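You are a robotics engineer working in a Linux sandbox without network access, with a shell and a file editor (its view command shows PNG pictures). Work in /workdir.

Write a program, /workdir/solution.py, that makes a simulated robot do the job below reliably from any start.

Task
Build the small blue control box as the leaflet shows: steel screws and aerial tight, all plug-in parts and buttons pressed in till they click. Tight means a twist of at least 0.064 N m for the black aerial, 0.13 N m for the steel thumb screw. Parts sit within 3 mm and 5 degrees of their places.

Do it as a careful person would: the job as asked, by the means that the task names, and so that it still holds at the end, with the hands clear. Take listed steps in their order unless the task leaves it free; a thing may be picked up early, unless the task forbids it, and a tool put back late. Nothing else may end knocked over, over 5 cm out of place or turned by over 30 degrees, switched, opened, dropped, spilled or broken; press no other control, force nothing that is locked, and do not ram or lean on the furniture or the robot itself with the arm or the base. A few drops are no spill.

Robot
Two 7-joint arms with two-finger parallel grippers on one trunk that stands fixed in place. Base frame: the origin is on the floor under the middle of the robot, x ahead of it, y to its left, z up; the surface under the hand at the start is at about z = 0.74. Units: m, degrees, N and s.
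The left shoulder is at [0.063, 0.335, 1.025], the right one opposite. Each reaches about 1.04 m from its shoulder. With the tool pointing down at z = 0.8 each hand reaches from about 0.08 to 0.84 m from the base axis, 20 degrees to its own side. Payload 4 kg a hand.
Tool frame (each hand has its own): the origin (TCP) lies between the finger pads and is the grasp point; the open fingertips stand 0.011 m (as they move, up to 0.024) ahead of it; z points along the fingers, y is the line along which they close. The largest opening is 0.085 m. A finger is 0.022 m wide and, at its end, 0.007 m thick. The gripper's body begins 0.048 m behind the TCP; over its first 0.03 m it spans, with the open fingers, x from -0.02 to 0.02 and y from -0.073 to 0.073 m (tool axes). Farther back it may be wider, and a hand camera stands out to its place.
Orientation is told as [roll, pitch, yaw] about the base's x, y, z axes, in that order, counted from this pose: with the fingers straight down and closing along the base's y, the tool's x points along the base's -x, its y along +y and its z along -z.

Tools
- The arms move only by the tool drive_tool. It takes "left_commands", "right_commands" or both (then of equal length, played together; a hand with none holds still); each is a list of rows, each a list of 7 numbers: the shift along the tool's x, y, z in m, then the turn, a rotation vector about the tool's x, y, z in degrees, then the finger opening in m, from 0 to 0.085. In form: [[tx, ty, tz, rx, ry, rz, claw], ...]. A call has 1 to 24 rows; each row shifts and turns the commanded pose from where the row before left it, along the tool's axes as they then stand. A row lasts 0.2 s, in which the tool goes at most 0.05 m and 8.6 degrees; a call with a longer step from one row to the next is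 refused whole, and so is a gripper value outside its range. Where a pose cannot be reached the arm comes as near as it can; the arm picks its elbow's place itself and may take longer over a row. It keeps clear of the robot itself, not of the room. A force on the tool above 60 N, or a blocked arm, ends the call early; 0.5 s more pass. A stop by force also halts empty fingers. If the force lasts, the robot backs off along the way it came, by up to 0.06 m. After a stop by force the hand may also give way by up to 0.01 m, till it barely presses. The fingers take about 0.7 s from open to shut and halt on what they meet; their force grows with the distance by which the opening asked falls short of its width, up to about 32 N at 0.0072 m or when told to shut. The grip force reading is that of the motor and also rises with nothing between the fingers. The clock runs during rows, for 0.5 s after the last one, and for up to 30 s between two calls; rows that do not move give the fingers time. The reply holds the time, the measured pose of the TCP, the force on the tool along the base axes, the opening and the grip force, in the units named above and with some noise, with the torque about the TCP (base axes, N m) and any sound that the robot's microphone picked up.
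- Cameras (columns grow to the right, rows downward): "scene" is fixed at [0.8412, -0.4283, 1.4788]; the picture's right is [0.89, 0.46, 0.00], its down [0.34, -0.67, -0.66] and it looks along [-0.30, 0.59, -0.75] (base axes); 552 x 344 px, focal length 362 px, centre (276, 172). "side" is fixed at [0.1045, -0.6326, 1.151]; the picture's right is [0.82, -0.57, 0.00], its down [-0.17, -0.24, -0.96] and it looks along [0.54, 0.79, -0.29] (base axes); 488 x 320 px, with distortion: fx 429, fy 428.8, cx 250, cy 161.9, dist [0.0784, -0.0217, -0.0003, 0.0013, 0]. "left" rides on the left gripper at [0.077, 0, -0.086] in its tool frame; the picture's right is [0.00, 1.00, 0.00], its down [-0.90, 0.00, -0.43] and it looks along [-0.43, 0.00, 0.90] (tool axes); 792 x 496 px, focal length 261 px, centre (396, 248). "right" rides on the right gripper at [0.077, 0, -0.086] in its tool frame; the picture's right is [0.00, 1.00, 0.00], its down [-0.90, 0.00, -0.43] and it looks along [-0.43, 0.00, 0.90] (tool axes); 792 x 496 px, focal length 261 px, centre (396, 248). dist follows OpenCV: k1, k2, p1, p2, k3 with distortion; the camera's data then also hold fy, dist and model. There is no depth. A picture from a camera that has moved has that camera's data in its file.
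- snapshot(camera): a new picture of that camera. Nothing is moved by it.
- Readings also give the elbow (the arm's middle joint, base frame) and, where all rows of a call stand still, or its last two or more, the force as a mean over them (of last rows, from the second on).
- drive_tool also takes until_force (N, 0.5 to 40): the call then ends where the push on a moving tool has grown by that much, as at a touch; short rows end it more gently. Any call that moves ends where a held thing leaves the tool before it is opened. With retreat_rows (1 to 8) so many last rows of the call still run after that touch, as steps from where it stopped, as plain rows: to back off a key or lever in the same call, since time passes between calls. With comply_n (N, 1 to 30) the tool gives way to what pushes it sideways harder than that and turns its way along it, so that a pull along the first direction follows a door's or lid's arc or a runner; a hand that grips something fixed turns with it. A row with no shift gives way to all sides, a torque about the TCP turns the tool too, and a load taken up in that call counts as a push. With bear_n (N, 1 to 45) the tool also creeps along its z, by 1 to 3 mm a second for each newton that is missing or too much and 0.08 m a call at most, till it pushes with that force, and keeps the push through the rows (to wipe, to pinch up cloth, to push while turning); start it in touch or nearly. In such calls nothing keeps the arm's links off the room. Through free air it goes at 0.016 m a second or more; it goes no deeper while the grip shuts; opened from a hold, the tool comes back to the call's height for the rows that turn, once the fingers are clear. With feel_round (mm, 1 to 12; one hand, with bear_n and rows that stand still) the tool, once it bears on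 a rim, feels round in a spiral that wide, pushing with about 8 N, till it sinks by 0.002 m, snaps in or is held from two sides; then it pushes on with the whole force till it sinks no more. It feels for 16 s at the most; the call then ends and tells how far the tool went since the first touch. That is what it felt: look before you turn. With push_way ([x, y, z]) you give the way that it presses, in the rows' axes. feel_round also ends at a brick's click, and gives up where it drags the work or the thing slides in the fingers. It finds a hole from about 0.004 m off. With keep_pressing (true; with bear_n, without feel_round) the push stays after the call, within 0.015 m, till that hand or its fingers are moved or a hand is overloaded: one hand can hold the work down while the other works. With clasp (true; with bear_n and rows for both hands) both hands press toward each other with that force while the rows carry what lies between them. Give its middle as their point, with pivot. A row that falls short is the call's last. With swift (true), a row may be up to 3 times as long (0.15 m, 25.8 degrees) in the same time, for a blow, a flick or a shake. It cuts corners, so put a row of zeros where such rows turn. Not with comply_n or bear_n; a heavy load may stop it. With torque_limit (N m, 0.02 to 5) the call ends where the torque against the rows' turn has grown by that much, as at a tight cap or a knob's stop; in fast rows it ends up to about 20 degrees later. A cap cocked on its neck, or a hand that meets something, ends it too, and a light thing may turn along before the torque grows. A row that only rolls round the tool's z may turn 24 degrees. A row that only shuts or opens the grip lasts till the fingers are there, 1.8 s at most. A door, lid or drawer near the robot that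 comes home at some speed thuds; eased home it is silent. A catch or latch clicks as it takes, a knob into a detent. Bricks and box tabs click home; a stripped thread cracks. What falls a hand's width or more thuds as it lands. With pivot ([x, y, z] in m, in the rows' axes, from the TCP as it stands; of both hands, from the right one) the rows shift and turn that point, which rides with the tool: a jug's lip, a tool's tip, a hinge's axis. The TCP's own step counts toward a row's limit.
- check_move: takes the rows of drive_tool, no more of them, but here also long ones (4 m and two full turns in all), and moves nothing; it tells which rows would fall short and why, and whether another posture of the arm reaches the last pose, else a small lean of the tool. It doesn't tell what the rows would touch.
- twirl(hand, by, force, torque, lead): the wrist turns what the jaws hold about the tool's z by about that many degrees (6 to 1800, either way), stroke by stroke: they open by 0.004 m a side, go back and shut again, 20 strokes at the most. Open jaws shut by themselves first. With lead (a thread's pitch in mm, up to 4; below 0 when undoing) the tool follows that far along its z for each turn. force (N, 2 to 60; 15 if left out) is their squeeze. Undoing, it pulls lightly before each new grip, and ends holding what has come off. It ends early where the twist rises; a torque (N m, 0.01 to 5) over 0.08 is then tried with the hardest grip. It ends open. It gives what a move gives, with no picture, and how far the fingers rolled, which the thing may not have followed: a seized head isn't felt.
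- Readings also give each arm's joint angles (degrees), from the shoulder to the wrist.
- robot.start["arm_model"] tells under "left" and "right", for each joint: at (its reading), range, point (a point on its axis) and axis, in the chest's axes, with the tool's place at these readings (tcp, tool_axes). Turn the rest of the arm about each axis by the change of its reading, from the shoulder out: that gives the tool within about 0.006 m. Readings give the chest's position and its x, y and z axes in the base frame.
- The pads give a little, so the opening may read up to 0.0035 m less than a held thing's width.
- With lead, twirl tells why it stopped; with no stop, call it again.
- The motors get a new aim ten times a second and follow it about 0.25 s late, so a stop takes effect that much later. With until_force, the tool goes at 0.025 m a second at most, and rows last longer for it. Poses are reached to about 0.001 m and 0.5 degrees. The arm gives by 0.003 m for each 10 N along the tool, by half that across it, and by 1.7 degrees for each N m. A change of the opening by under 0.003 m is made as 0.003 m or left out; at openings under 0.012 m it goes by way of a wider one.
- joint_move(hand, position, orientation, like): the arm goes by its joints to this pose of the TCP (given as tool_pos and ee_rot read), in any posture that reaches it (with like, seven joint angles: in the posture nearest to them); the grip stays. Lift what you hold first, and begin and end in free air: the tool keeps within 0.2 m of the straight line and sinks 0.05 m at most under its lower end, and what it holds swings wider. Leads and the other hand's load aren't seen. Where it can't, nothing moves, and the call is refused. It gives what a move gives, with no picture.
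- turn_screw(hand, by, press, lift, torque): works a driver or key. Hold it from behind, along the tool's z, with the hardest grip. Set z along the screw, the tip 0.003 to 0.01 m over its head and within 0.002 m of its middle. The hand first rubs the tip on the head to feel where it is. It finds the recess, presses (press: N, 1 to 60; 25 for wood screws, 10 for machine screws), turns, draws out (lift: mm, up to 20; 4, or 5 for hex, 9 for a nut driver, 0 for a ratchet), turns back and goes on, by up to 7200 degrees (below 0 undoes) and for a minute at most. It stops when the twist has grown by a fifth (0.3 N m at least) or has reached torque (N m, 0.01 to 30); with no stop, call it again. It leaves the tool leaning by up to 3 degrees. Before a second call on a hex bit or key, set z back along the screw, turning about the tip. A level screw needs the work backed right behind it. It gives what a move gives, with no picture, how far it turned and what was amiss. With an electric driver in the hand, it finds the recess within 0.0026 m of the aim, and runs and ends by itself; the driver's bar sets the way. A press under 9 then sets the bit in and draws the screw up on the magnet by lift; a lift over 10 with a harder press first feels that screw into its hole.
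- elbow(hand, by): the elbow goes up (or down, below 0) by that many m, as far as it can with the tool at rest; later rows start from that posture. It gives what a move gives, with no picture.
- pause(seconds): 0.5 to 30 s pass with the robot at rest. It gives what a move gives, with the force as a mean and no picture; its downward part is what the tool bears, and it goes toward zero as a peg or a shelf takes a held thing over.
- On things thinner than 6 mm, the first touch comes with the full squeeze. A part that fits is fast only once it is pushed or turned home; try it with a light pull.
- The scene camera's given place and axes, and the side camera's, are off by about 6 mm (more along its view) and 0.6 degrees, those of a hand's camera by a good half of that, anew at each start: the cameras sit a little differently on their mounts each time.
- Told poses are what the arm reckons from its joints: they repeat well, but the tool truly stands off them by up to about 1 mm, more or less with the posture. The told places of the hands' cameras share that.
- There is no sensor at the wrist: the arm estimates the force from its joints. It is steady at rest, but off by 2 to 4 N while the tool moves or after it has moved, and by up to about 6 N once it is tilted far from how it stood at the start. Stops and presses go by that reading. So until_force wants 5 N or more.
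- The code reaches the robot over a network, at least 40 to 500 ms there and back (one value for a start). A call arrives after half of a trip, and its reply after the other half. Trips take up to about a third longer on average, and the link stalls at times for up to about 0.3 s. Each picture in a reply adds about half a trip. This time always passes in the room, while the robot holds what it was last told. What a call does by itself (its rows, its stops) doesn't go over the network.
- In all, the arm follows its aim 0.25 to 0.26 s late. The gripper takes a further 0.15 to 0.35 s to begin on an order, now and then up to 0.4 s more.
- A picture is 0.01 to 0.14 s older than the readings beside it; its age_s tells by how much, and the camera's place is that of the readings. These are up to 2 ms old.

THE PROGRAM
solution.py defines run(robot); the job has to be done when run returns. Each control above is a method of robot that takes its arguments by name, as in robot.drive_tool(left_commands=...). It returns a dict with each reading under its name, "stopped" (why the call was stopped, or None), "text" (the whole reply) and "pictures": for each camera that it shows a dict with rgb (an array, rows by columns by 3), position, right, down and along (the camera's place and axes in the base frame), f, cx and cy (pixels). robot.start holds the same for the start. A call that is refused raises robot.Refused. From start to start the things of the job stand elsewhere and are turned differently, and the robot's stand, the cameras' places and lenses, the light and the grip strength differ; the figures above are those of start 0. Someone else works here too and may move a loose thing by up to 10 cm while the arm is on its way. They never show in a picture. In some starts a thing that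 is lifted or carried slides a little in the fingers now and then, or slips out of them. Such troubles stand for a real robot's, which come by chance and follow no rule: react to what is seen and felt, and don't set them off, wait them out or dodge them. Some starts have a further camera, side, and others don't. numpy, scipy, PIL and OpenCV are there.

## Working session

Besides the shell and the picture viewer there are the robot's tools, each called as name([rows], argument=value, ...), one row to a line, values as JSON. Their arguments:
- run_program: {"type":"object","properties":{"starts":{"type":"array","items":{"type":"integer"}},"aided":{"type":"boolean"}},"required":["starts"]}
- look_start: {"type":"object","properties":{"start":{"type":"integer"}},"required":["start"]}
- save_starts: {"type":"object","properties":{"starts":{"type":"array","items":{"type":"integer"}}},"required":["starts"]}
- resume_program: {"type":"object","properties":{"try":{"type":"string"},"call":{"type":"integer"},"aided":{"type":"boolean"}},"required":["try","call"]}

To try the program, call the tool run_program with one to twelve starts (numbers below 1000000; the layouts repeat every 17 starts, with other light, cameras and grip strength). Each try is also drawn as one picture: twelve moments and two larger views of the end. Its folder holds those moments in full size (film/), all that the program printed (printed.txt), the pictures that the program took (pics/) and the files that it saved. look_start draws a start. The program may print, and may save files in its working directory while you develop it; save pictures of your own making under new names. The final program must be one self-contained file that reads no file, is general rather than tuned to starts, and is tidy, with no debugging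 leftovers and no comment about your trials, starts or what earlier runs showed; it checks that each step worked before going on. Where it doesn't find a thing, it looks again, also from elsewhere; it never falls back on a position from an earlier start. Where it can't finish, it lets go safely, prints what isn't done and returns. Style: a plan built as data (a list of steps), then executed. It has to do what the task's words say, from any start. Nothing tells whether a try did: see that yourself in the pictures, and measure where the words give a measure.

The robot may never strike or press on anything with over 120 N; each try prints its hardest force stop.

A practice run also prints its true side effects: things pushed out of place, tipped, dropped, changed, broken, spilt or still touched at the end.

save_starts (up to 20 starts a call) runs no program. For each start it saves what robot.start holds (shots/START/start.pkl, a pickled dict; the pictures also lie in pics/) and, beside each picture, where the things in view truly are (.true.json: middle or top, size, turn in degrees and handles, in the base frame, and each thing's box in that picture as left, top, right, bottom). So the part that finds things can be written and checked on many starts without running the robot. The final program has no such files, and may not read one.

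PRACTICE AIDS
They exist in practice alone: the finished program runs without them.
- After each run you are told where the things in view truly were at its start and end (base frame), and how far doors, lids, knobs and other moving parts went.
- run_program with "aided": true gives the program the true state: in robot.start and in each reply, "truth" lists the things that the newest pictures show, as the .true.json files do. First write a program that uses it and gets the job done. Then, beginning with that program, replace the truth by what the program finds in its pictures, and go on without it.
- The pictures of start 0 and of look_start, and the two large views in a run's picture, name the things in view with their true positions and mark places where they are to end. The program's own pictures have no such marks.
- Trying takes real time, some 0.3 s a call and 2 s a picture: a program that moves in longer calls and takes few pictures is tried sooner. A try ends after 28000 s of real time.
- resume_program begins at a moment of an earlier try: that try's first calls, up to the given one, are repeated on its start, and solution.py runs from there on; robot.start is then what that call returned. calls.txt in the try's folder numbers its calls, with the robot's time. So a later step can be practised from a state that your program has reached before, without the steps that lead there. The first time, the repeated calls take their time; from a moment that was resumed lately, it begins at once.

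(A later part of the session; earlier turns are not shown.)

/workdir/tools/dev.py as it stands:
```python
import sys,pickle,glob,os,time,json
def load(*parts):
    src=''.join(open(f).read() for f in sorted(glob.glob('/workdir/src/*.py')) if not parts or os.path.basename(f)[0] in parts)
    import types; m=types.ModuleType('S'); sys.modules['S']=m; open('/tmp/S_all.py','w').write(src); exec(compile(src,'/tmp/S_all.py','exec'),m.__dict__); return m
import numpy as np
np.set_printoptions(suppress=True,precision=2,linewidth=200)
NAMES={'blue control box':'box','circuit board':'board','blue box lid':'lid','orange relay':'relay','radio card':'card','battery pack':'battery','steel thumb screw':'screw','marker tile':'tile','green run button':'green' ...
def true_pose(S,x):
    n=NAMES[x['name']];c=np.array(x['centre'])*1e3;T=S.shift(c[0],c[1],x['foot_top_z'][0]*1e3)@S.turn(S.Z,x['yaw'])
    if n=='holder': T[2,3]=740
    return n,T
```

```bash
cd /workdir; cat src/g_parts.py src/f_room.py; cat tools/tail_log.py; cat tools/lg.sh; ls runs/042_start84 | head -30; cat runs/042_start84/printed.txt | head -40
```

```text
# ---------------------------------------------------------------- the kit

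def turns(axis, *angles):
    return tuple(turn(axis, degrees) for degrees in angles)


ANY_YAW = turns(Z, *range(0, 360, 15))
UPRIGHT = np.eye(4)
AS_DRAWN, ALONG, ACROSS, ENDWISE = turns(Z, 0), turns(Z, 0, 180), turns(Z, 90, 270), turns(X, 90, 270)
TOPPLED = turns(X, 90, 270) + turns(Y, 90, 270)


@dataclass(eq=False)
class Grip:
    """The fingers close over the width, turned one of these ways, on faces that extend so far from the centre.

    When they come straight down, their tips go past the centre by the depth.
    """
    centre: tuple
    extent: tuple
    depth: float
    width: float
    ways: tuple = ANY_YAW


@dataclass
class Seat:
    """A part's place on its host. Above it, the part stops at `rim` if it misses and at `meets` if it enters."""
    host: str
    at: tuple
    rim: float
    meets: float = 0.0
    ways: tuple = ANY_YAW


@dataclass(eq=False)
class Thing(Body):
    """A perch is another thing that it may stand on, and the height there. `last` is where it was known to be."""
    name: str = ''
    grips: list = ()
    seat: Seat = None
    perch: tuple = ()
    last: np.ndarray = None
    handled: bool = False
    fallen: bool = False
    fitted: bool = False


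def block_grips(shape):
    return [Grip(shape.middle, shape.high - shape.middle, 0.5, (shape.high - shape.low)[axis], ways)
            for axis, ways in [(1, ALONG), (0, ACROSS), (2, ENDWISE)]]


def end_to_end(shape):
    return Grip(shape.middle, (1, 1, 0), 5, shape.high[2], ENDWISE)


def new_kit():
    """All things by name, the large ones first."""
    walls = [Grip((0, y, 35), 9 * Z, 9, 3, ALONG) for y in (-53.5, 53.5)]
    walls += [Grip((x, 0, 35), 9 * Z, 9, 3, ACROSS) for x in (-78.5, 78.5)]
    heat_sink = [Grip((-3, -2, 14), (4, 4, 5.6), 1.5, width, ways) for width, ways in [(20, ALONG), (16, ACROSS)]]
    battery_ends = [Grip((0, y, 14), (11, 5, 14), 0.5, 22, ACROSS) for y in (-18, 18)]
    card_sides = [Grip(CARD.middle, (16, 3, 13.5), -0.5, width, ways) for width, ways in [(32, ACROSS), (6, ALONG)]]
    kit = {
        'box': Thing(BOX, grips=walls),
        'lid': Thing(LID, grips=[Grip((-4, 18, 17), 7 * Z, 5, 38)], seat=Seat('box', (0, 0, 38), 6, ways=AS_DRAWN)),
        'holder': Thing(HOLDER),
        'board': Thing(BOARD, grips=heat_sink, seat=Seat('box', (16, -4, 12), 7, ways=AS_DRAWN), perch=('rest', 12)),
        'rest': Thing(REST),
        'battery': Thing(BATTERY, grips=block_grips(BATTERY) + battery_ends, seat=Seat('box', (-52, 6, 6), 7, 5.5, ALONG)),
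        'relay': Thing(RELAY, grips=block_grips(RELAY), seat=Seat('board', (25, -8, 5), 6, 2, ALONG)),
        'mushroom': Thing(MUSHROOM, grips=[Grip((0, 0, 19.7), 4 * Z, 5.7, 38), Grip((0, 0, 7), 7 * Z, 3, 21)],
                          seat=Seat('lid', (-4, 18, 24), 7, 1)),
        'card': Thing(CARD, grips=card_sides + block_grips(CARD)[2:], seat=Seat('board', (-3, 25, 4), 7, 5, ALONG),
                      perch=('holder', 6)),
        'aerial': Thing(AERIAL, grips=[Grip((0, 0, 10), 8 * Z, 2, 15), end_to_end(AERIAL)],
                        seat=Seat('lid', (-60, 36, 13), 7, 3), perch=('holder', 14)),
        'tile': Thing(TILE, grips=block_grips(TILE), seat=Seat('lid', (37, 16, 10), 5, 2, AS_DRAWN)),
    }
    for colour, (x, y) in STEMS.items():
        grips = [Grip((0, 0, 7.5), 7.5 * Z, 3.5, 22), Grip((0, 0, 7.5), (7, 7, 0), 5, 15, ENDWISE)]
        kit[colour + ' button'] = Thing(button(colour), grips=grips, seat=Seat('lid', (x, y, 14), 7, 1))
    # The screws look alike. The second is sought first, so that a first one in its hole is not taken for its twin.
    for name, (x, y) in zip(('second screw', 'first screw'), CORNERS[::-1]):
        grips = [Grip((0, 0, 19.5), 5.5 * Z, 2.5, 18), end_to_end(SCREW)]
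        kit[name] = Thing(SCREW, grips=grips, seat=Seat('lid', (x, y, 0), 10, 4.5))
    return {name: replace(thing, name=name) for name, thing in kit.items()}


class Room:
    """What stays where it is: the wall on the left, the leaflets that lean back, other kit beyond the tape."""

    WALL_BEHIND_MAT = 45
    OVER_TAPE = 50
    NEAR_EDGE = 230
    LEAFLET_SLOPE = np.tan(np.radians(30))
    FLOOR = colour_flags(['mat', 'yellow']).sum()

    def __init__(self, views, bodies):
        self.mat = np.any([view.open_to(GRID) & view.shows(GRID, self.FLOOR) for view in views], 0)
        patches, _ = ndimage.label(ndimage.grey_opening(self.mat, size=3))
        table = (patches == np.bincount(patches[patches > 0]).argmax()) | footprint(bodies)
        self.beyond = ndimage.grey_opening(~table, size=21)
        edge = np.median([row[inside, 1].max() for row, inside in zip(GRID, ~self.beyond) if inside.any()])
        self.wall = edge + self.WALL_BEHIND_MAT
        leaflets = self.beyond & (GRID[..., 0] > 700) & (GRID[..., 1] < edge - 10)
        self.to_leaflet = CELL * ndimage.distance_transform_edt(~leaflets)
        tape = np.any([view.open_to(GRID) & view.shows(GRID, colour_flags('yellow')) for view in views], 0).sum(0)
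        border = GRID[0, tape.argmax(), 1] - self.OVER_TAPE if CELL * tape.max() > 120 else -np.inf
        self.ours = ~self.beyond & (GRID[..., 1] > border) & (GRID[..., 0] > self.NEAR_EDGE)
        self.clutter = np.zeros((0, 3))

    def note_clutter(self, views, bodies):
        """Keep the points over the table where every view shows something other than the mat or the bodies."""
        voxels = GRID + np.arange(0, 80, 6)[:, None, None, None] * Z
        seen, empty = np.zeros((2, *voxels.shape[:3]), bool)
        for view in views:
            known = (view.classes & self.FLOOR > 0).astype(np.uint8)
            for body in bodies:
                cv2.fillConvexPoly(known, cv2.convexHull(view.project(body.points).astype(np.int32)), 1)
            known = cv2.dilate(known, np.ones((5, 5), np.uint8))
            in_sight = view.open_to(voxels)
            seen |= in_sight
            empty |= in_sight & ((view.look_up(known, voxels) > 0) | on_grid(self.beyond, view.ground(voxels)))
        self.clutter = voxels[ndimage.binary_opening(seen & ~empty, np.ones((1, 2, 2)))]

    def doubt(self, body):
        """What speaks against a match that lies beyond the tape, or in a leaflet, where it would be a drawing."""
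        return 0.5 if self.gap_to(body.middle[None]) < -2 else 0.1 * ~on_grid(self.ours, body.middle)

    def gap_to(self, points):
        feet = points - (points[:, 2:] - TABLE) * self.LEAFLET_SLOPE * X
        return np.minimum(self.wall - points[:, 1], 0.85 * on_grid(self.to_leaflet, feet) - 6)
import pickle,time,traceback,re
_N={'blue control box':'box','circuit board':'board','blue box lid':'lid','orange relay':'relay','radio card':'card','battery pack':'battery','steel thumb screw':'screw','marker tile':'tile','green run button':'green button','white home button':'white button','black grip button':'black button','red stop mushroom':'mushroom','black aerial':'aerial','board rest':'rest','small parts holder':'holder'}
_L=open('log.txt','w');_G=dict(truth=[],n=0,t=0,views=0,best=None)
_pr=print
def _log(*a): _pr(f"[{_G['n']} {_G['t']:.0f}]",*a,file=_L,flush=True)
def _r(v,k=1): return '('+' '.join(f'{x:.{k}f}' for x in np.ravel(v))+')'
def _true(name,body):
    k='screw' if 'screw' in name else name
    c=[x for x in _G['truth'] if _N.get(x['name'])==k]
    if not c: return 'no truth'
    x=min(c,key=lambda x:np.linalg.norm(np.array(x['centre'])*1e3-body.middle))
    per={'box':360,'lid':360,'board':360,'tile':360,'holder':180,'rest':180,'battery':180,'relay':180,'card':180}.get(k)
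    dy=0 if not per else (heading(body.pose)-x['yaw']+per/2)%per-per/2
    return f"err{_r([*(body.middle[:2]-np.array(x['centre'][:2])*1e3),body.points[:,2].min()-x['foot_top_z'][0]*1e3,dy])} tilt {x.get('tilt')}"
class _R:
    def __init__(s,r): s.r=r;s.start=r.start;s.Refused=r.Refused
    def __getattr__(s,k):
        f=getattr(s.r,k)
        def g(**kw):
            try: o=f(**kw)
            except s.r.Refused as e: _log('REFUSED',k,e);raise
            _G['n']+=1;_G['t']=o.get('t',_G['t'])
            t=o.get('truth');t=t['things'] if isinstance(t,dict) else t
            if t and k=='snapshot': _G['truth']=t
            if k=='snapshot': _G['pic']=dict(o['pictures'][kw['camera']])
            side='left' if 'left_commands' in kw or kw.get('hand')=='left' else 'right'
            extra=[l for l in o['text'].splitlines() if not re.match(r'(t|left_\w+|right_\w+|left_joint angles|right_joint angles|chest \w+):',l) and l.strip() and 'picture' not in l.lower() and 'mean force' not in l and 'joints allow' not in l]
            extra=[re.sub(r'; the commanded pose.*| \((left|right) hand\)|the force on the tool changed by as much as was asked','',l) for l in extra]
            if k=='twirl': extra=[l for l in extra if l not in('fingers rolled: 120.0','strokes: 1')];_G['el']=o[side+'_elbow'][1]
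            if k=='twirl' and extra: extra.append('elbow %.0f'%(1e3*_G['el']))
            if k=='twirl' and extra or 'bear_n' in kw or o['stopped'] or any('heard' in l for l in extra):
                _log('   ',k,{a:b for a,b in kw.items() if 'commands' not in a and a not in('push_way','hand','like','position','orientation','lead','force')},'z %.1f gap %.1f'%(o[side+'_tool_pos'][2]*1e3,o[side+'_finger_gap']*1e3),'F',_r(o[side+'_force']),'|',' / '.join(extra)[:260])
            return o
        return g
_best=best_of
def best_of(*a,**k):
    o=_best(*a,**k);_G['best']=o;return o
_look=Arm.look
def _lk(s):
    v=_look(s);v.pic=_G['pic'];v.n=_G['n'];v.truth=_G['truth'];v.gap=round(float(s.width if s.held else s.gap));_G['view']=v;return v
Arm.look=_lk
def _keep(v,b,tag):
    pickle.dump(dict(pic={k:(cv2.imencode('.png',x)[1] if k=='rgb' else x) for k,x in v.pic.items()},pose=v.pose,tool=v.hand.pose,gap=v.gap,truth=v.truth,kit={n:(t.pose,t.fitted) for n,t in b.kit.items()},held=[(a.held.name,a.load) for a in b.arms.values() if a.held]),open(f'v{v.n:03d}_{tag}.pkl','wb'))
def _wrap(name,before=None,after=None):
    f=getattr(Builder,name)
    def g(s,*a,**k):
        if before: before(s,*a,**k)
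        try: o=f(s,*a,**k)
        except Trouble as e:
            if name!='carry_out' and not hasattr(e,'told'): e.told=1;_log('TROUBLE in',name,e,'score %.2f'%(_G['best'][0] if _G['best'] else 0))
            raise
        if after: after(s,o,*a,**k)
        return o
    setattr(Builder,name,g)
_wrap('measure',lambda s,t,v,*a,**k:_keep(v,s,t.name.split()[0]),lambda s,o,t,v,*a,**k:_log('  measure',t.name,'%.2f'%_G['best'][0],_true(t.name,t)))
_wrap('carry_out',lambda s,a,n,*e:_log('STEP',n))
_wrap('take',lambda s,m:_log(' take',m.thing.name,m.arm.side,'w',m.grip.width,'lean %.0f'%angle(m.grasp[:3,2],-Z),'at',_r(m.thing.middle,0),'cost %.1f'%m.cost),lambda s,o,m:_log('  gap %.1f force %.0f'%(m.arm.gap,m.arm.reading('finger_force'))))
def _lu(s,o,*a,**k):
    a=s.move.arm;b=Body(a.held.shape,_G['view'].hand.pose@a.load);d=s.move.grasp@a.load
    _log('  load',_r(d[:3,3]),_r(rotation(d)),'gap %.1f'%a.gap,'%.2f'%likeness(b,[_G['view']],[],.5),_true(a.held.name,b))
_wrap('regard_load',None,_lu)
def _ho(s,p): return (s.move.arm.pose@s.move.arm.load)[2,3]-p[2,3]
_wrap('insert');_wrap('try_seat',None,lambda s,o,p,w,n,f:_log('  tried',_r(n[:2]),'height %.1f'%o,'clicked',bool(s.clicks)))
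_wrap('let_go',lambda s,p:_log('  let go, height %.1f'%_ho(s,p)))
_wrap('put',lambda s,p:_log('  put at',_r(p[:3,3],0),'tilt %.0f'%angle(p[:3,2],Z)))
_wrap('push_home',lambda s,p:_log('  push home'))
_wrap('set_aside',lambda s:_log('  set aside'))
_wrap('views_round',None,lambda s,o,*a:[_keep(v,s,'ring') for v in o])
_wrap('find_near',None,lambda s,o,t,l:_log('  near',_r(l,0),'%.2f'%o[0],o[1] and (_r(o[1].middle,0),'tilt %.0f'%angle(o[1].pose[:3,2],Z),_true(t.name,o[1]))))
_wrap('hunt',lambda s,t:_log(' hunt',t.name))
_wrap('confirm',None,lambda s,o,p,*a:_log('  confirm %.2f'%_G['best'][0],_r(_G['best'][1].middle-p.middle),_true(p.name,p)))
_wrap('travel')
def _ts(s,o):
    _log('stock: missing',[n for n,t in s.kit.items() if t.pose is None])
    pickle.dump((s.room.__dict__,{n:t.pose for n,t in s.kit.items()}),open(f'bench{s.surveys}.pkl','wb'))
_wrap('take_stock',lambda s:[_keep(v,s,f'survey{s.surveys}') for v in s.views],_ts)
def print(*a): _pr(*a);_log('PRINT',*a)
_run=run
def run(robot):
    t=time.time()
    try: _run(_R(robot))
    except Exception: _log(traceback.format_exc());raise
    finally: _log('END real %.0f cpu %.0f'%(time.time()-t,time.process_time()))
_wd=Builder.withdraw
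def _final(s):
    try:
        s.back_off();box=s.kit['box'];arm=s.arms['left' if box.middle[1]>-50 else 'right']
        if s.arms['left'].robot.start.get('truth'):
            s.look_from(arm,hand_pose(min(box.middle[0],660),box.middle[1],930,180));T={}
            for x in _G['truth']: T.setdefault(_N.get(x['name']),[]).append(x)
            B=T['box'][0];P=shift(*np.array(B['centre'][:2])*1e3,B['foot_top_z'][0]*1e3)@turn(Z,B['yaw']);keep=box.pose;out=[]
            def seat(p): return P if p.name=='box' else seat(s.kit[p.seat.host])@shift(p.seat.at)
            for n,p in s.kit.items():
                if p.seat:
                    m=Body(p.shape,seat(p));c=T.get('screw' if 'screw' in n else n)
                    if not c: out.append(n+' ?');continue
                    x=min(c,key=lambda x:np.linalg.norm(np.array(x['centre'])*1e3-m.middle));per={'lid':360,'board':360,'tile':360,'battery':180,'relay':180,'card':180}.get(n)
                    e=[np.linalg.norm(np.array(x['centre'][:2])*1e3-m.middle[:2]),x['foot_top_z'][0]*1e3-m.points[:,2].min(),0 if not per else (x['yaw']-B['yaw']+per/2)%per-per/2,x.get('tilt') or 0]
                    if e[0]>1.9 or abs(e[1])>1.1 or abs(e[2])>2 or e[3]>1: out.append(n+_r(e))
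            _log('FINAL off:',out)
    except Exception as e: _log('FINAL failed',repr(e))
    _wd(s)
Builder.withdraw=_final
_wrap('follow',None,lambda s,o,p,v,z:_log('  load follow %.2f'%_G['best'][0],_r(p.pose[:2,3]),_r(place(inverse(v.hand.pose),p.pose[:3,3])[:2]),_true(p.name,p)))
#!/bin/bash
# lg.sh run from to
sed -n "/STEP $2/,/STEP $3/p" /workdir/runs/$1/log.txt | grep -v -e '  measure .* err' -e '  load' -e until_force -e PRINT -e ' hunt ' -e '  gap ' -e 'let go' -e 'stock: missing \[\]' -e "stock: missing \['rest'\]" | sed -e "s/'//g" -e 's/TROUBLE in /!/' -e 's/^\[\([0-9]*\) [0-9]*\] */\1 /' | uniq -f1 | cut -c1-${4:-130}
bench1.pkl
bench10.pkl
bench11.pkl
bench2.pkl
bench3.pkl
bench4.pkl
bench5.pkl
bench6.pkl
bench7.pkl
bench8.pkl
bench9.pkl
calls.txt
film
film.png
log.txt
pics
printed.txt
solution.py
v006_survey1.pkl
v009_survey1.pkl
v012_survey1.pkl
v015_survey1.pkl
v018_survey1.pkl
v021_survey1.pkl
v024_survey1.pkl
v027_survey1.pkl
v031_survey1.pkl
v034_survey1.pkl
v037_survey1.pkl
v040_survey1.pkl
battery: the battery slid far in the fingers
battery: the battery slipped out of the fingers
battery: no hand can come down on the battery
battery: no hand can come down on the battery
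battery: no hand can come down on the battery
battery: no hand can come down on the battery
battery: no hand can come down on the battery
battery: no hand can come down on the battery
battery: no hand can come down on the battery
battery: no hand can come down on the battery
battery: no hand can come down on the battery
battery: no hand can come down on the battery
Not done: battery, lid, first screw, second screw, tile, green button, white button, black button, mushroom, aerial
```

```bash
cd /workdir; sed -n '/STEP battery/,$p' runs/042_start84/log.txt | cut -c1-190 | head -90
```

```text
[111 199] STEP battery
[111 199]  take battery left w 50.0 lean 0 at (565 289 754) cost 8.8
[115 208]   measure battery 0.86 err(0.2 1.0 0.0 -0.2) tilt 0
[122 219]   gap 49.9 force 38
[125 223]   load (0.2 -0.0 -4.2) (-0.0 0.0 0.2) gap 49.9 0.74 err(-0.3 0.4 0.2 0.2) tilt 0
[125 223]   measure box 0.75 err(0.0 0.8 0.0 -0.1) tilt 0
[128 230] TROUBLE in try_seat the battery slid far in the fingers score 0.75
[128 230] PRINT battery: the battery slid far in the fingers
[129 231]     drive_tool {} z 834.4 gap 0.0 F (2.1 -0.1 -0.8) | stopped in row 3: the held thing left the tool
[130 233] PRINT battery: the battery slipped out of the fingers
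[171 285] stock: missing ['battery']
[171 285]  hunt battery
[184 341]   near (607 123 754) 0.41 ('(609 123 764)', 'tilt 7', 'err(-0.0 1.3 -0.0 0.1) tilt 8')
[184 341]   push home
[184 341] TROUBLE in push_home no hand can come down on the battery score 0.69
[184 341] PRINT battery: no hand can come down on the battery
[224 408] stock: missing ['battery']
[224 408]  hunt battery
[237 463]   near (609 123 764) 0.42 ('(609 123 764)', 'tilt 7', 'err(-0.1 1.3 0.1 0.1) tilt 8')
[237 463]   push home
[237 463] TROUBLE in push_home no hand can come down on the battery score 0.75
[237 463] PRINT battery: no hand can come down on the battery
[277 531] stock: missing ['battery']
[277 531]  hunt battery
[290 587]   near (609 123 764) 0.42 ('(609 123 764)', 'tilt 7', 'err(-0.1 1.3 -0.2 0.2) tilt 8')
[290 587]   push home
[290 587] TROUBLE in push_home no hand can come down on the battery score 0.67
[290 587] PRINT battery: no hand can come down on the battery
[330 654] stock: missing ['battery']
[330 654]  hunt battery
[343 710]   near (609 123 764) 0.43 ('(609 123 764)', 'tilt 7', 'err(0.1 1.4 -0.2 -0.0) tilt 8')
[343 710]   push home
[343 710] TROUBLE in push_home no hand can come down on the battery score 0.69
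[343 710] PRINT battery: no hand can come down on the battery
[383 777] stock: missing ['battery']
[383 777]  hunt battery
[396 832]   near (609 123 764) 0.42 ('(609 123 764)', 'tilt 7', 'err(0.1 1.3 -0.2 0.2) tilt 8')
[396 832]   push home
[396 832] TROUBLE in push_home no hand can come down on the battery score 0.75
[396 832] PRINT battery: no hand can come down on the battery
[436 900] stock: missing ['battery']
[436 900]  hunt battery
[449 955]   near (609 123 764) 0.42 ('(609 123 764)', 'tilt 7', 'err(0.1 1.2 -0.1 0.1) tilt 8')
[449 955]   push home
[449 955] TROUBLE in push_home no hand can come down on the battery score 0.64
[449 955] PRINT battery: no hand can come down on the battery
[489 1023] stock: missing ['battery']
[489 1023]  hunt battery
[502 1076]   near (609 123 764) 0.41 ('(609 123 764)', 'tilt 7', 'err(0.1 1.5 -0.3 0.1) tilt 8')
[502 1076]   push home
[502 1076] TROUBLE in push_home no hand can come down on the battery score 0.70
[502 1076] PRINT battery: no hand can come down on the battery
[542 1143] stock: missing ['battery']
[542 1143]  hunt battery
[555 1198]   near (609 123 764) 0.42 ('(609 123 764)', 'tilt 7', 'err(0.3 1.4 -0.2 0.2) tilt 8')
[555 1198]   push home
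[555 1198] TROUBLE in push_home no hand can come down on the battery score 0.72
[555 1198] PRINT battery: no hand can come down on the battery
[595 1264] stock: missing ['battery']
[595 1264]  hunt battery
[608 1319]   near (609 123 764) 0.40 ('(609 123 764)', 'tilt 8', 'err(-0.2 1.3 -0.3 0.2) tilt 8')
[608 1319]   push home
[608 1319] TROUBLE in push_home no hand can come down on the battery score 0.66
[608 1319] PRINT battery: no hand can come down on the battery
[648 1386] stock: missing ['battery']
[648 1386]  hunt battery
[661 1439]   near (609 123 764) 0.42 ('(609 123 764)', 'tilt 7', 'err(-0.0 1.4 -0.3 0.1) tilt 8')
[661 1439]   push home
[661 1439] TROUBLE in push_home no hand can come down on the battery score 0.68
[661 1439] PRINT battery: no hand can come down on the battery
[661 1439] PRINT Not done: battery, lid, first screw, second screw, tile, green button, white button, black button, mushroom, aerial
[667 1465] FINAL off: ['lid(291.2 -38.0 1.0 0.0)', 'battery(1.7 1.0 -1.0 8.0)', 'mushroom(315.9 -62.0 0.0 0.0)', 'aerial(128.0 -37.0 0.0 0.0)', 'tile(155.3 -48.0 19.0 0.0)', 'green button(14
[671 1472] END real 1588 cpu 342
```

```bash
cd /workdir; cat tools/kv.py; cat tools/dry2.py | head -40; ls runs/042_start84/v* | tail -30
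```

```text
"""kept views: python3 tools/kv.py out zoom size file:thing ..."""
import sys; sys.path.insert(0,'/workdir/tools')
from dv import *
def kept(S,f):
    d=pickle.load(open(f,'rb'));p=dict(d['pic']);p['rgb']=cv2.imdecode(p['rgb'],1)
    v=S.View(p,d['pose'],S.Body(S.fingers(d['gap']),d['tool']));v.rgb=p['rgb'];kit=S.new_kit()
    for n,(T,ft) in d['kit'].items(): kit[n].pose=T;kit[n].fitted=ft
    for n,l in d['held']: kit[n].pose=d['tool']@l
    return d,v,kit
if __name__=='__main__':
    S=load();ims=[]
    for a in sys.argv[4:]:
        f,n=a.split(':');d,v,kit=kept(S,glob.glob(f'/workdir/runs/{f}*.pkl')[0]);t=[x for k,x in kit.items() if k.startswith(n)][0]
        oth=[x for x in kit.values() if x is not t and x.pose is not None];b=S.fit(t,[v],oth,S.LEVEL,(9,6,4,2.5,2,1.5))
        e=v.edges(b,oth,2);c=v.colours(b,oth)
        print(a,'%.2f edges %.2f colours %.2f'%(S.likeness(b,[v],oth),(e[3]*np.exp(-(e[2]/1.1)**2)).mean(),c[0]@c[1]/c[0].sum()),b.middle-t.middle)
        ims.append(draw(S,v,b,oth,zoom=float(sys.argv[2]),size=int(sys.argv[3])))
    k=max(1,1500//int(sys.argv[3]));ims+=[ims[0]*0]*(-len(ims)%k if len(ims)>k else 0)
    cv2.imwrite(f'/workdir/view/{sys.argv[1]}.png',np.vstack([np.hstack(ims[i:i+k]) for i in range(0,len(ims),k)]))
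import sys; sys.path.insert(0,'/workdir/tools')
from dry import *
X,Y,Z,turn=S.X,S.Y,S.Z,S.turn
ST={'relay':[(X,90),(Y,90),(X,180)],'card':[(X,90),(Y,90),(X,180)],'battery':[(X,90),(Y,90),(X,180)],'first screw':[(X,63),(X,90),(X,180)],'tile':[(X,90),(X,180)],'green button':[(X,90),(X,180)],'mushroom':[(X,62),(X,180)],'aerial':[(X,91)]}
s=int(sys.argv[1]);rng=np.random.default_rng(s);b=bench(s)
for st in S.PLAN:
    p=b.kit[st[1]];src=p.pose
    for ax,a in ST.get(p.name,[]):
        if len(sys.argv)>2 and p.name[:4] not in sys.argv[2:]: continue
        cloud=b.cloud(p)
        while 1:
            u=rng.random();xy=u*src[:2,3]+(1-u)*b.seat_of(p)[:2,3]+rng.normal(0,20,2)
            p.pose=S.shift(xy,0)@turn(Z,rng.uniform(0,360))@S.lying(p,turn(ax,a))
            if p.gap_to(cloud).min()>3 and not S.on_grid(S.footprint(b.standing(p)),p.middle) and b.room.gap_to(p.points).min()>3: break
        b.log=[];t0=time.time();gap=p.gap_to(cloud).min();step(b,st);p.fitted=False
        print(s,p.name,'XYZ'[ax.argmax()],a,xy.round(),'gap %.0f'%gap,' '.join(b.log),f'{time.time()-t0:.0f}s',flush=True)
    p.pose=src;step(b,st)
runs/042_start84/v567_survey10.pkl
runs/042_start84/v570_survey10.pkl
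runs/042_start84/v573_survey10.pkl
runs/042_start84/v576_survey10.pkl
runs/042_start84/v579_survey10.pkl
runs/042_start84/v582_survey10.pkl
runs/042_start84/v586_survey10.pkl
runs/042_start84/v589_survey10.pkl
runs/042_start84/v592_survey10.pkl
runs/042_start84/v595_survey10.pkl
runs/042_start84/v599_ring.pkl
runs/042_start84/v602_ring.pkl
runs/042_start84/v605_ring.pkl
runs/042_start84/v608_ring.pkl
runs/042_start84/v614_survey11.pkl
runs/042_start84/v617_survey11.pkl
runs/042_start84/v620_survey11.pkl
runs/042_start84/v623_survey11.pkl
runs/042_start84/v626_survey11.pkl
runs/042_start84/v629_survey11.pkl
runs/042_start84/v632_survey11.pkl
runs/042_start84/v635_survey11.pkl
runs/042_start84/v639_survey11.pkl
runs/042_start84/v642_survey11.pkl
runs/042_start84/v645_survey11.pkl
runs/042_start84/v648_survey11.pkl
runs/042_start84/v652_ring.pkl
runs/042_start84/v655_ring.pkl
runs/042_start84/v658_ring.pkl
runs/042_start84/v661_ring.pkl
```

```bash
cd /workdir; cat tools/dry.py; cat tools/ed.py; cat tools/dv.py | head -30
```

```text
"""offline plan check from surveyed layouts: needs data/bench*.pkl"""
import sys; sys.path.insert(0,'/workdir/tools')
from dv import *
S=load()
class R: pass
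def bench(s):
    r=R();r.start=pickle.load(open(f'/workdir/shots/{s}/start.pkl','rb'));b=S.Builder(r)
    rd,poses=pickle.load(open(f'/workdir/data/bench{s}.pkl','rb'));b.room=S.Room.__new__(S.Room);b.room.__dict__=rd
    for n,p in poses.items(): b.kit[n].pose=p
    b.log=[]
    def desc(m): return f"{m.arm.side[0]}{m.thing.grips.index(m.grip)}" + (f"/{S.angle((m.thing.pose@m.grasp)[:3,2],-S.Z):.0f}>{S.angle((m.target@m.grasp)[:3,2],-S.Z):.0f}" if not m.plain else '')+f"c{m.cost:.0f}"
    def take(m): b.move=m;b.log.append(m.thing.name[:4]+':'+desc(m))
    def put(t):
        p=b.move.thing;p.pose=t;p.pose=t=S.raised(t,S.TABLE-p.points[:,2].min());tilt=S.angle(t[:3,2],S.Z);b.log.append(f'put{t[:2,3].round()}t{tilt:.0f}')
        if p.shape is S.MUSHROOM and abs(tilt-90)<5:
            q=p.nudged(np.r_[0,0,0,28*S.unit(np.cross(t[:3,2],S.Z))]);p.pose=S.raised(q.pose,S.TABLE-q.points[:,2].min())
    b.take,b.put=take,lambda t:put(t) or 0;b.hunt=b.measure=b.look_from=lambda *a:None
    return b
def step(b,st):
    p=b.kit[st[1]]
    try:
        if p.name=='box': return b.set_out(p)
        b.fetch(p);p.pose=b.move.target
        if st[0] is S.Builder.screw_in: m=S.Planner(b,p).from_above(S.STROKE);b.log.append('turn-'+m.arm.side[0])
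    except S.Trouble as e:
        b.log.append(f'FAIL({e})')
        if p.seat: p.pose=b.seat_of(p)
    p.fitted=True
if __name__=='__main__':
  for s in map(int,sys.argv[1:]):
    t0=time.time();b=bench(s);b0=b.kit['box'].middle[:2].round()
    for st in S.PLAN: step(b,st)
    print(s,b0,' '.join(b.log),f'{time.time()-t0:.0f}s',flush=True)
import os
def sub(f,a,b):
    f='/workdir/'+f if os.path.exists('/workdir/'+f) else f'/workdir/src/{f}.py'
    s=open(f).read(); assert s.count(a)==1,(f,s.count(a),a); open(f,'w').write(s.replace(a,b))
import sys; sys.path.insert(0,'/workdir/tools')
from dev import *
import cv2
def shapes(S): return dict(box=S.BOX,board=S.BOARD,lid=S.LID,relay=S.RELAY,card=S.CARD,battery=S.BATTERY,screw=S.SCREW,tile=S.TILE,green=S.button('green'),white=S.button('white'),black=S.button('black'),mushroom=S.MUSHROOM,aerial=S.AERIAL,rest=S.REST,holder=S.HOLDER)
def told(S,p):
    C=np.eye(4);C[:3,:3]=S.Rotation.from_matrix(np.array([p['right'],p['down'],p['along']]).T).as_matrix();C[:3,3]=np.array(p['position'])*1e3;return C
def views(S,s):
    d=pickle.load(open(f'/workdir/data/s{s}.pkl','rb'));st=pickle.load(open(f'/workdir/shots/{s}/start.pkl','rb'))
    cal={h:S.calibrate(st['pictures'][h]) for h in('left','right')};V=[]
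    for p in d['views']:
        T=told(S,p)@S.inverse(S.MOUNT);T[:3,3]=np.array(p['tool'])*1e3
        V.append(S.View(p,T@cal[p['side']],S.Body(S.fingers(85),T)));V[-1].rgb=p['rgb']
    return d,V,cal
def draw(S,v,body,others=(),zoom=3,size=240):
    pts=v.edges(body,others,2)[0];c=v.project(body.middle)
    A=np.array([[zoom,0,size/2-c[0]*zoom],[0,zoom,size/2-c[1]*zoom]]);im=cv2.warpAffine(np.ascontiguousarray((255*np.clip(v.image,0,1)**.8).astype(np.uint8)[:,:,::-1]),A,(size,size),flags=cv2.INTER_CUBIC)
    for u in v.project(pts)@A[:,:2].T+A[:,2]: cv2.circle(im,(int(u[0]*8),int(u[1]*8)),7,(0,0,255),-1,cv2.LINE_AA,3)
    return im
```

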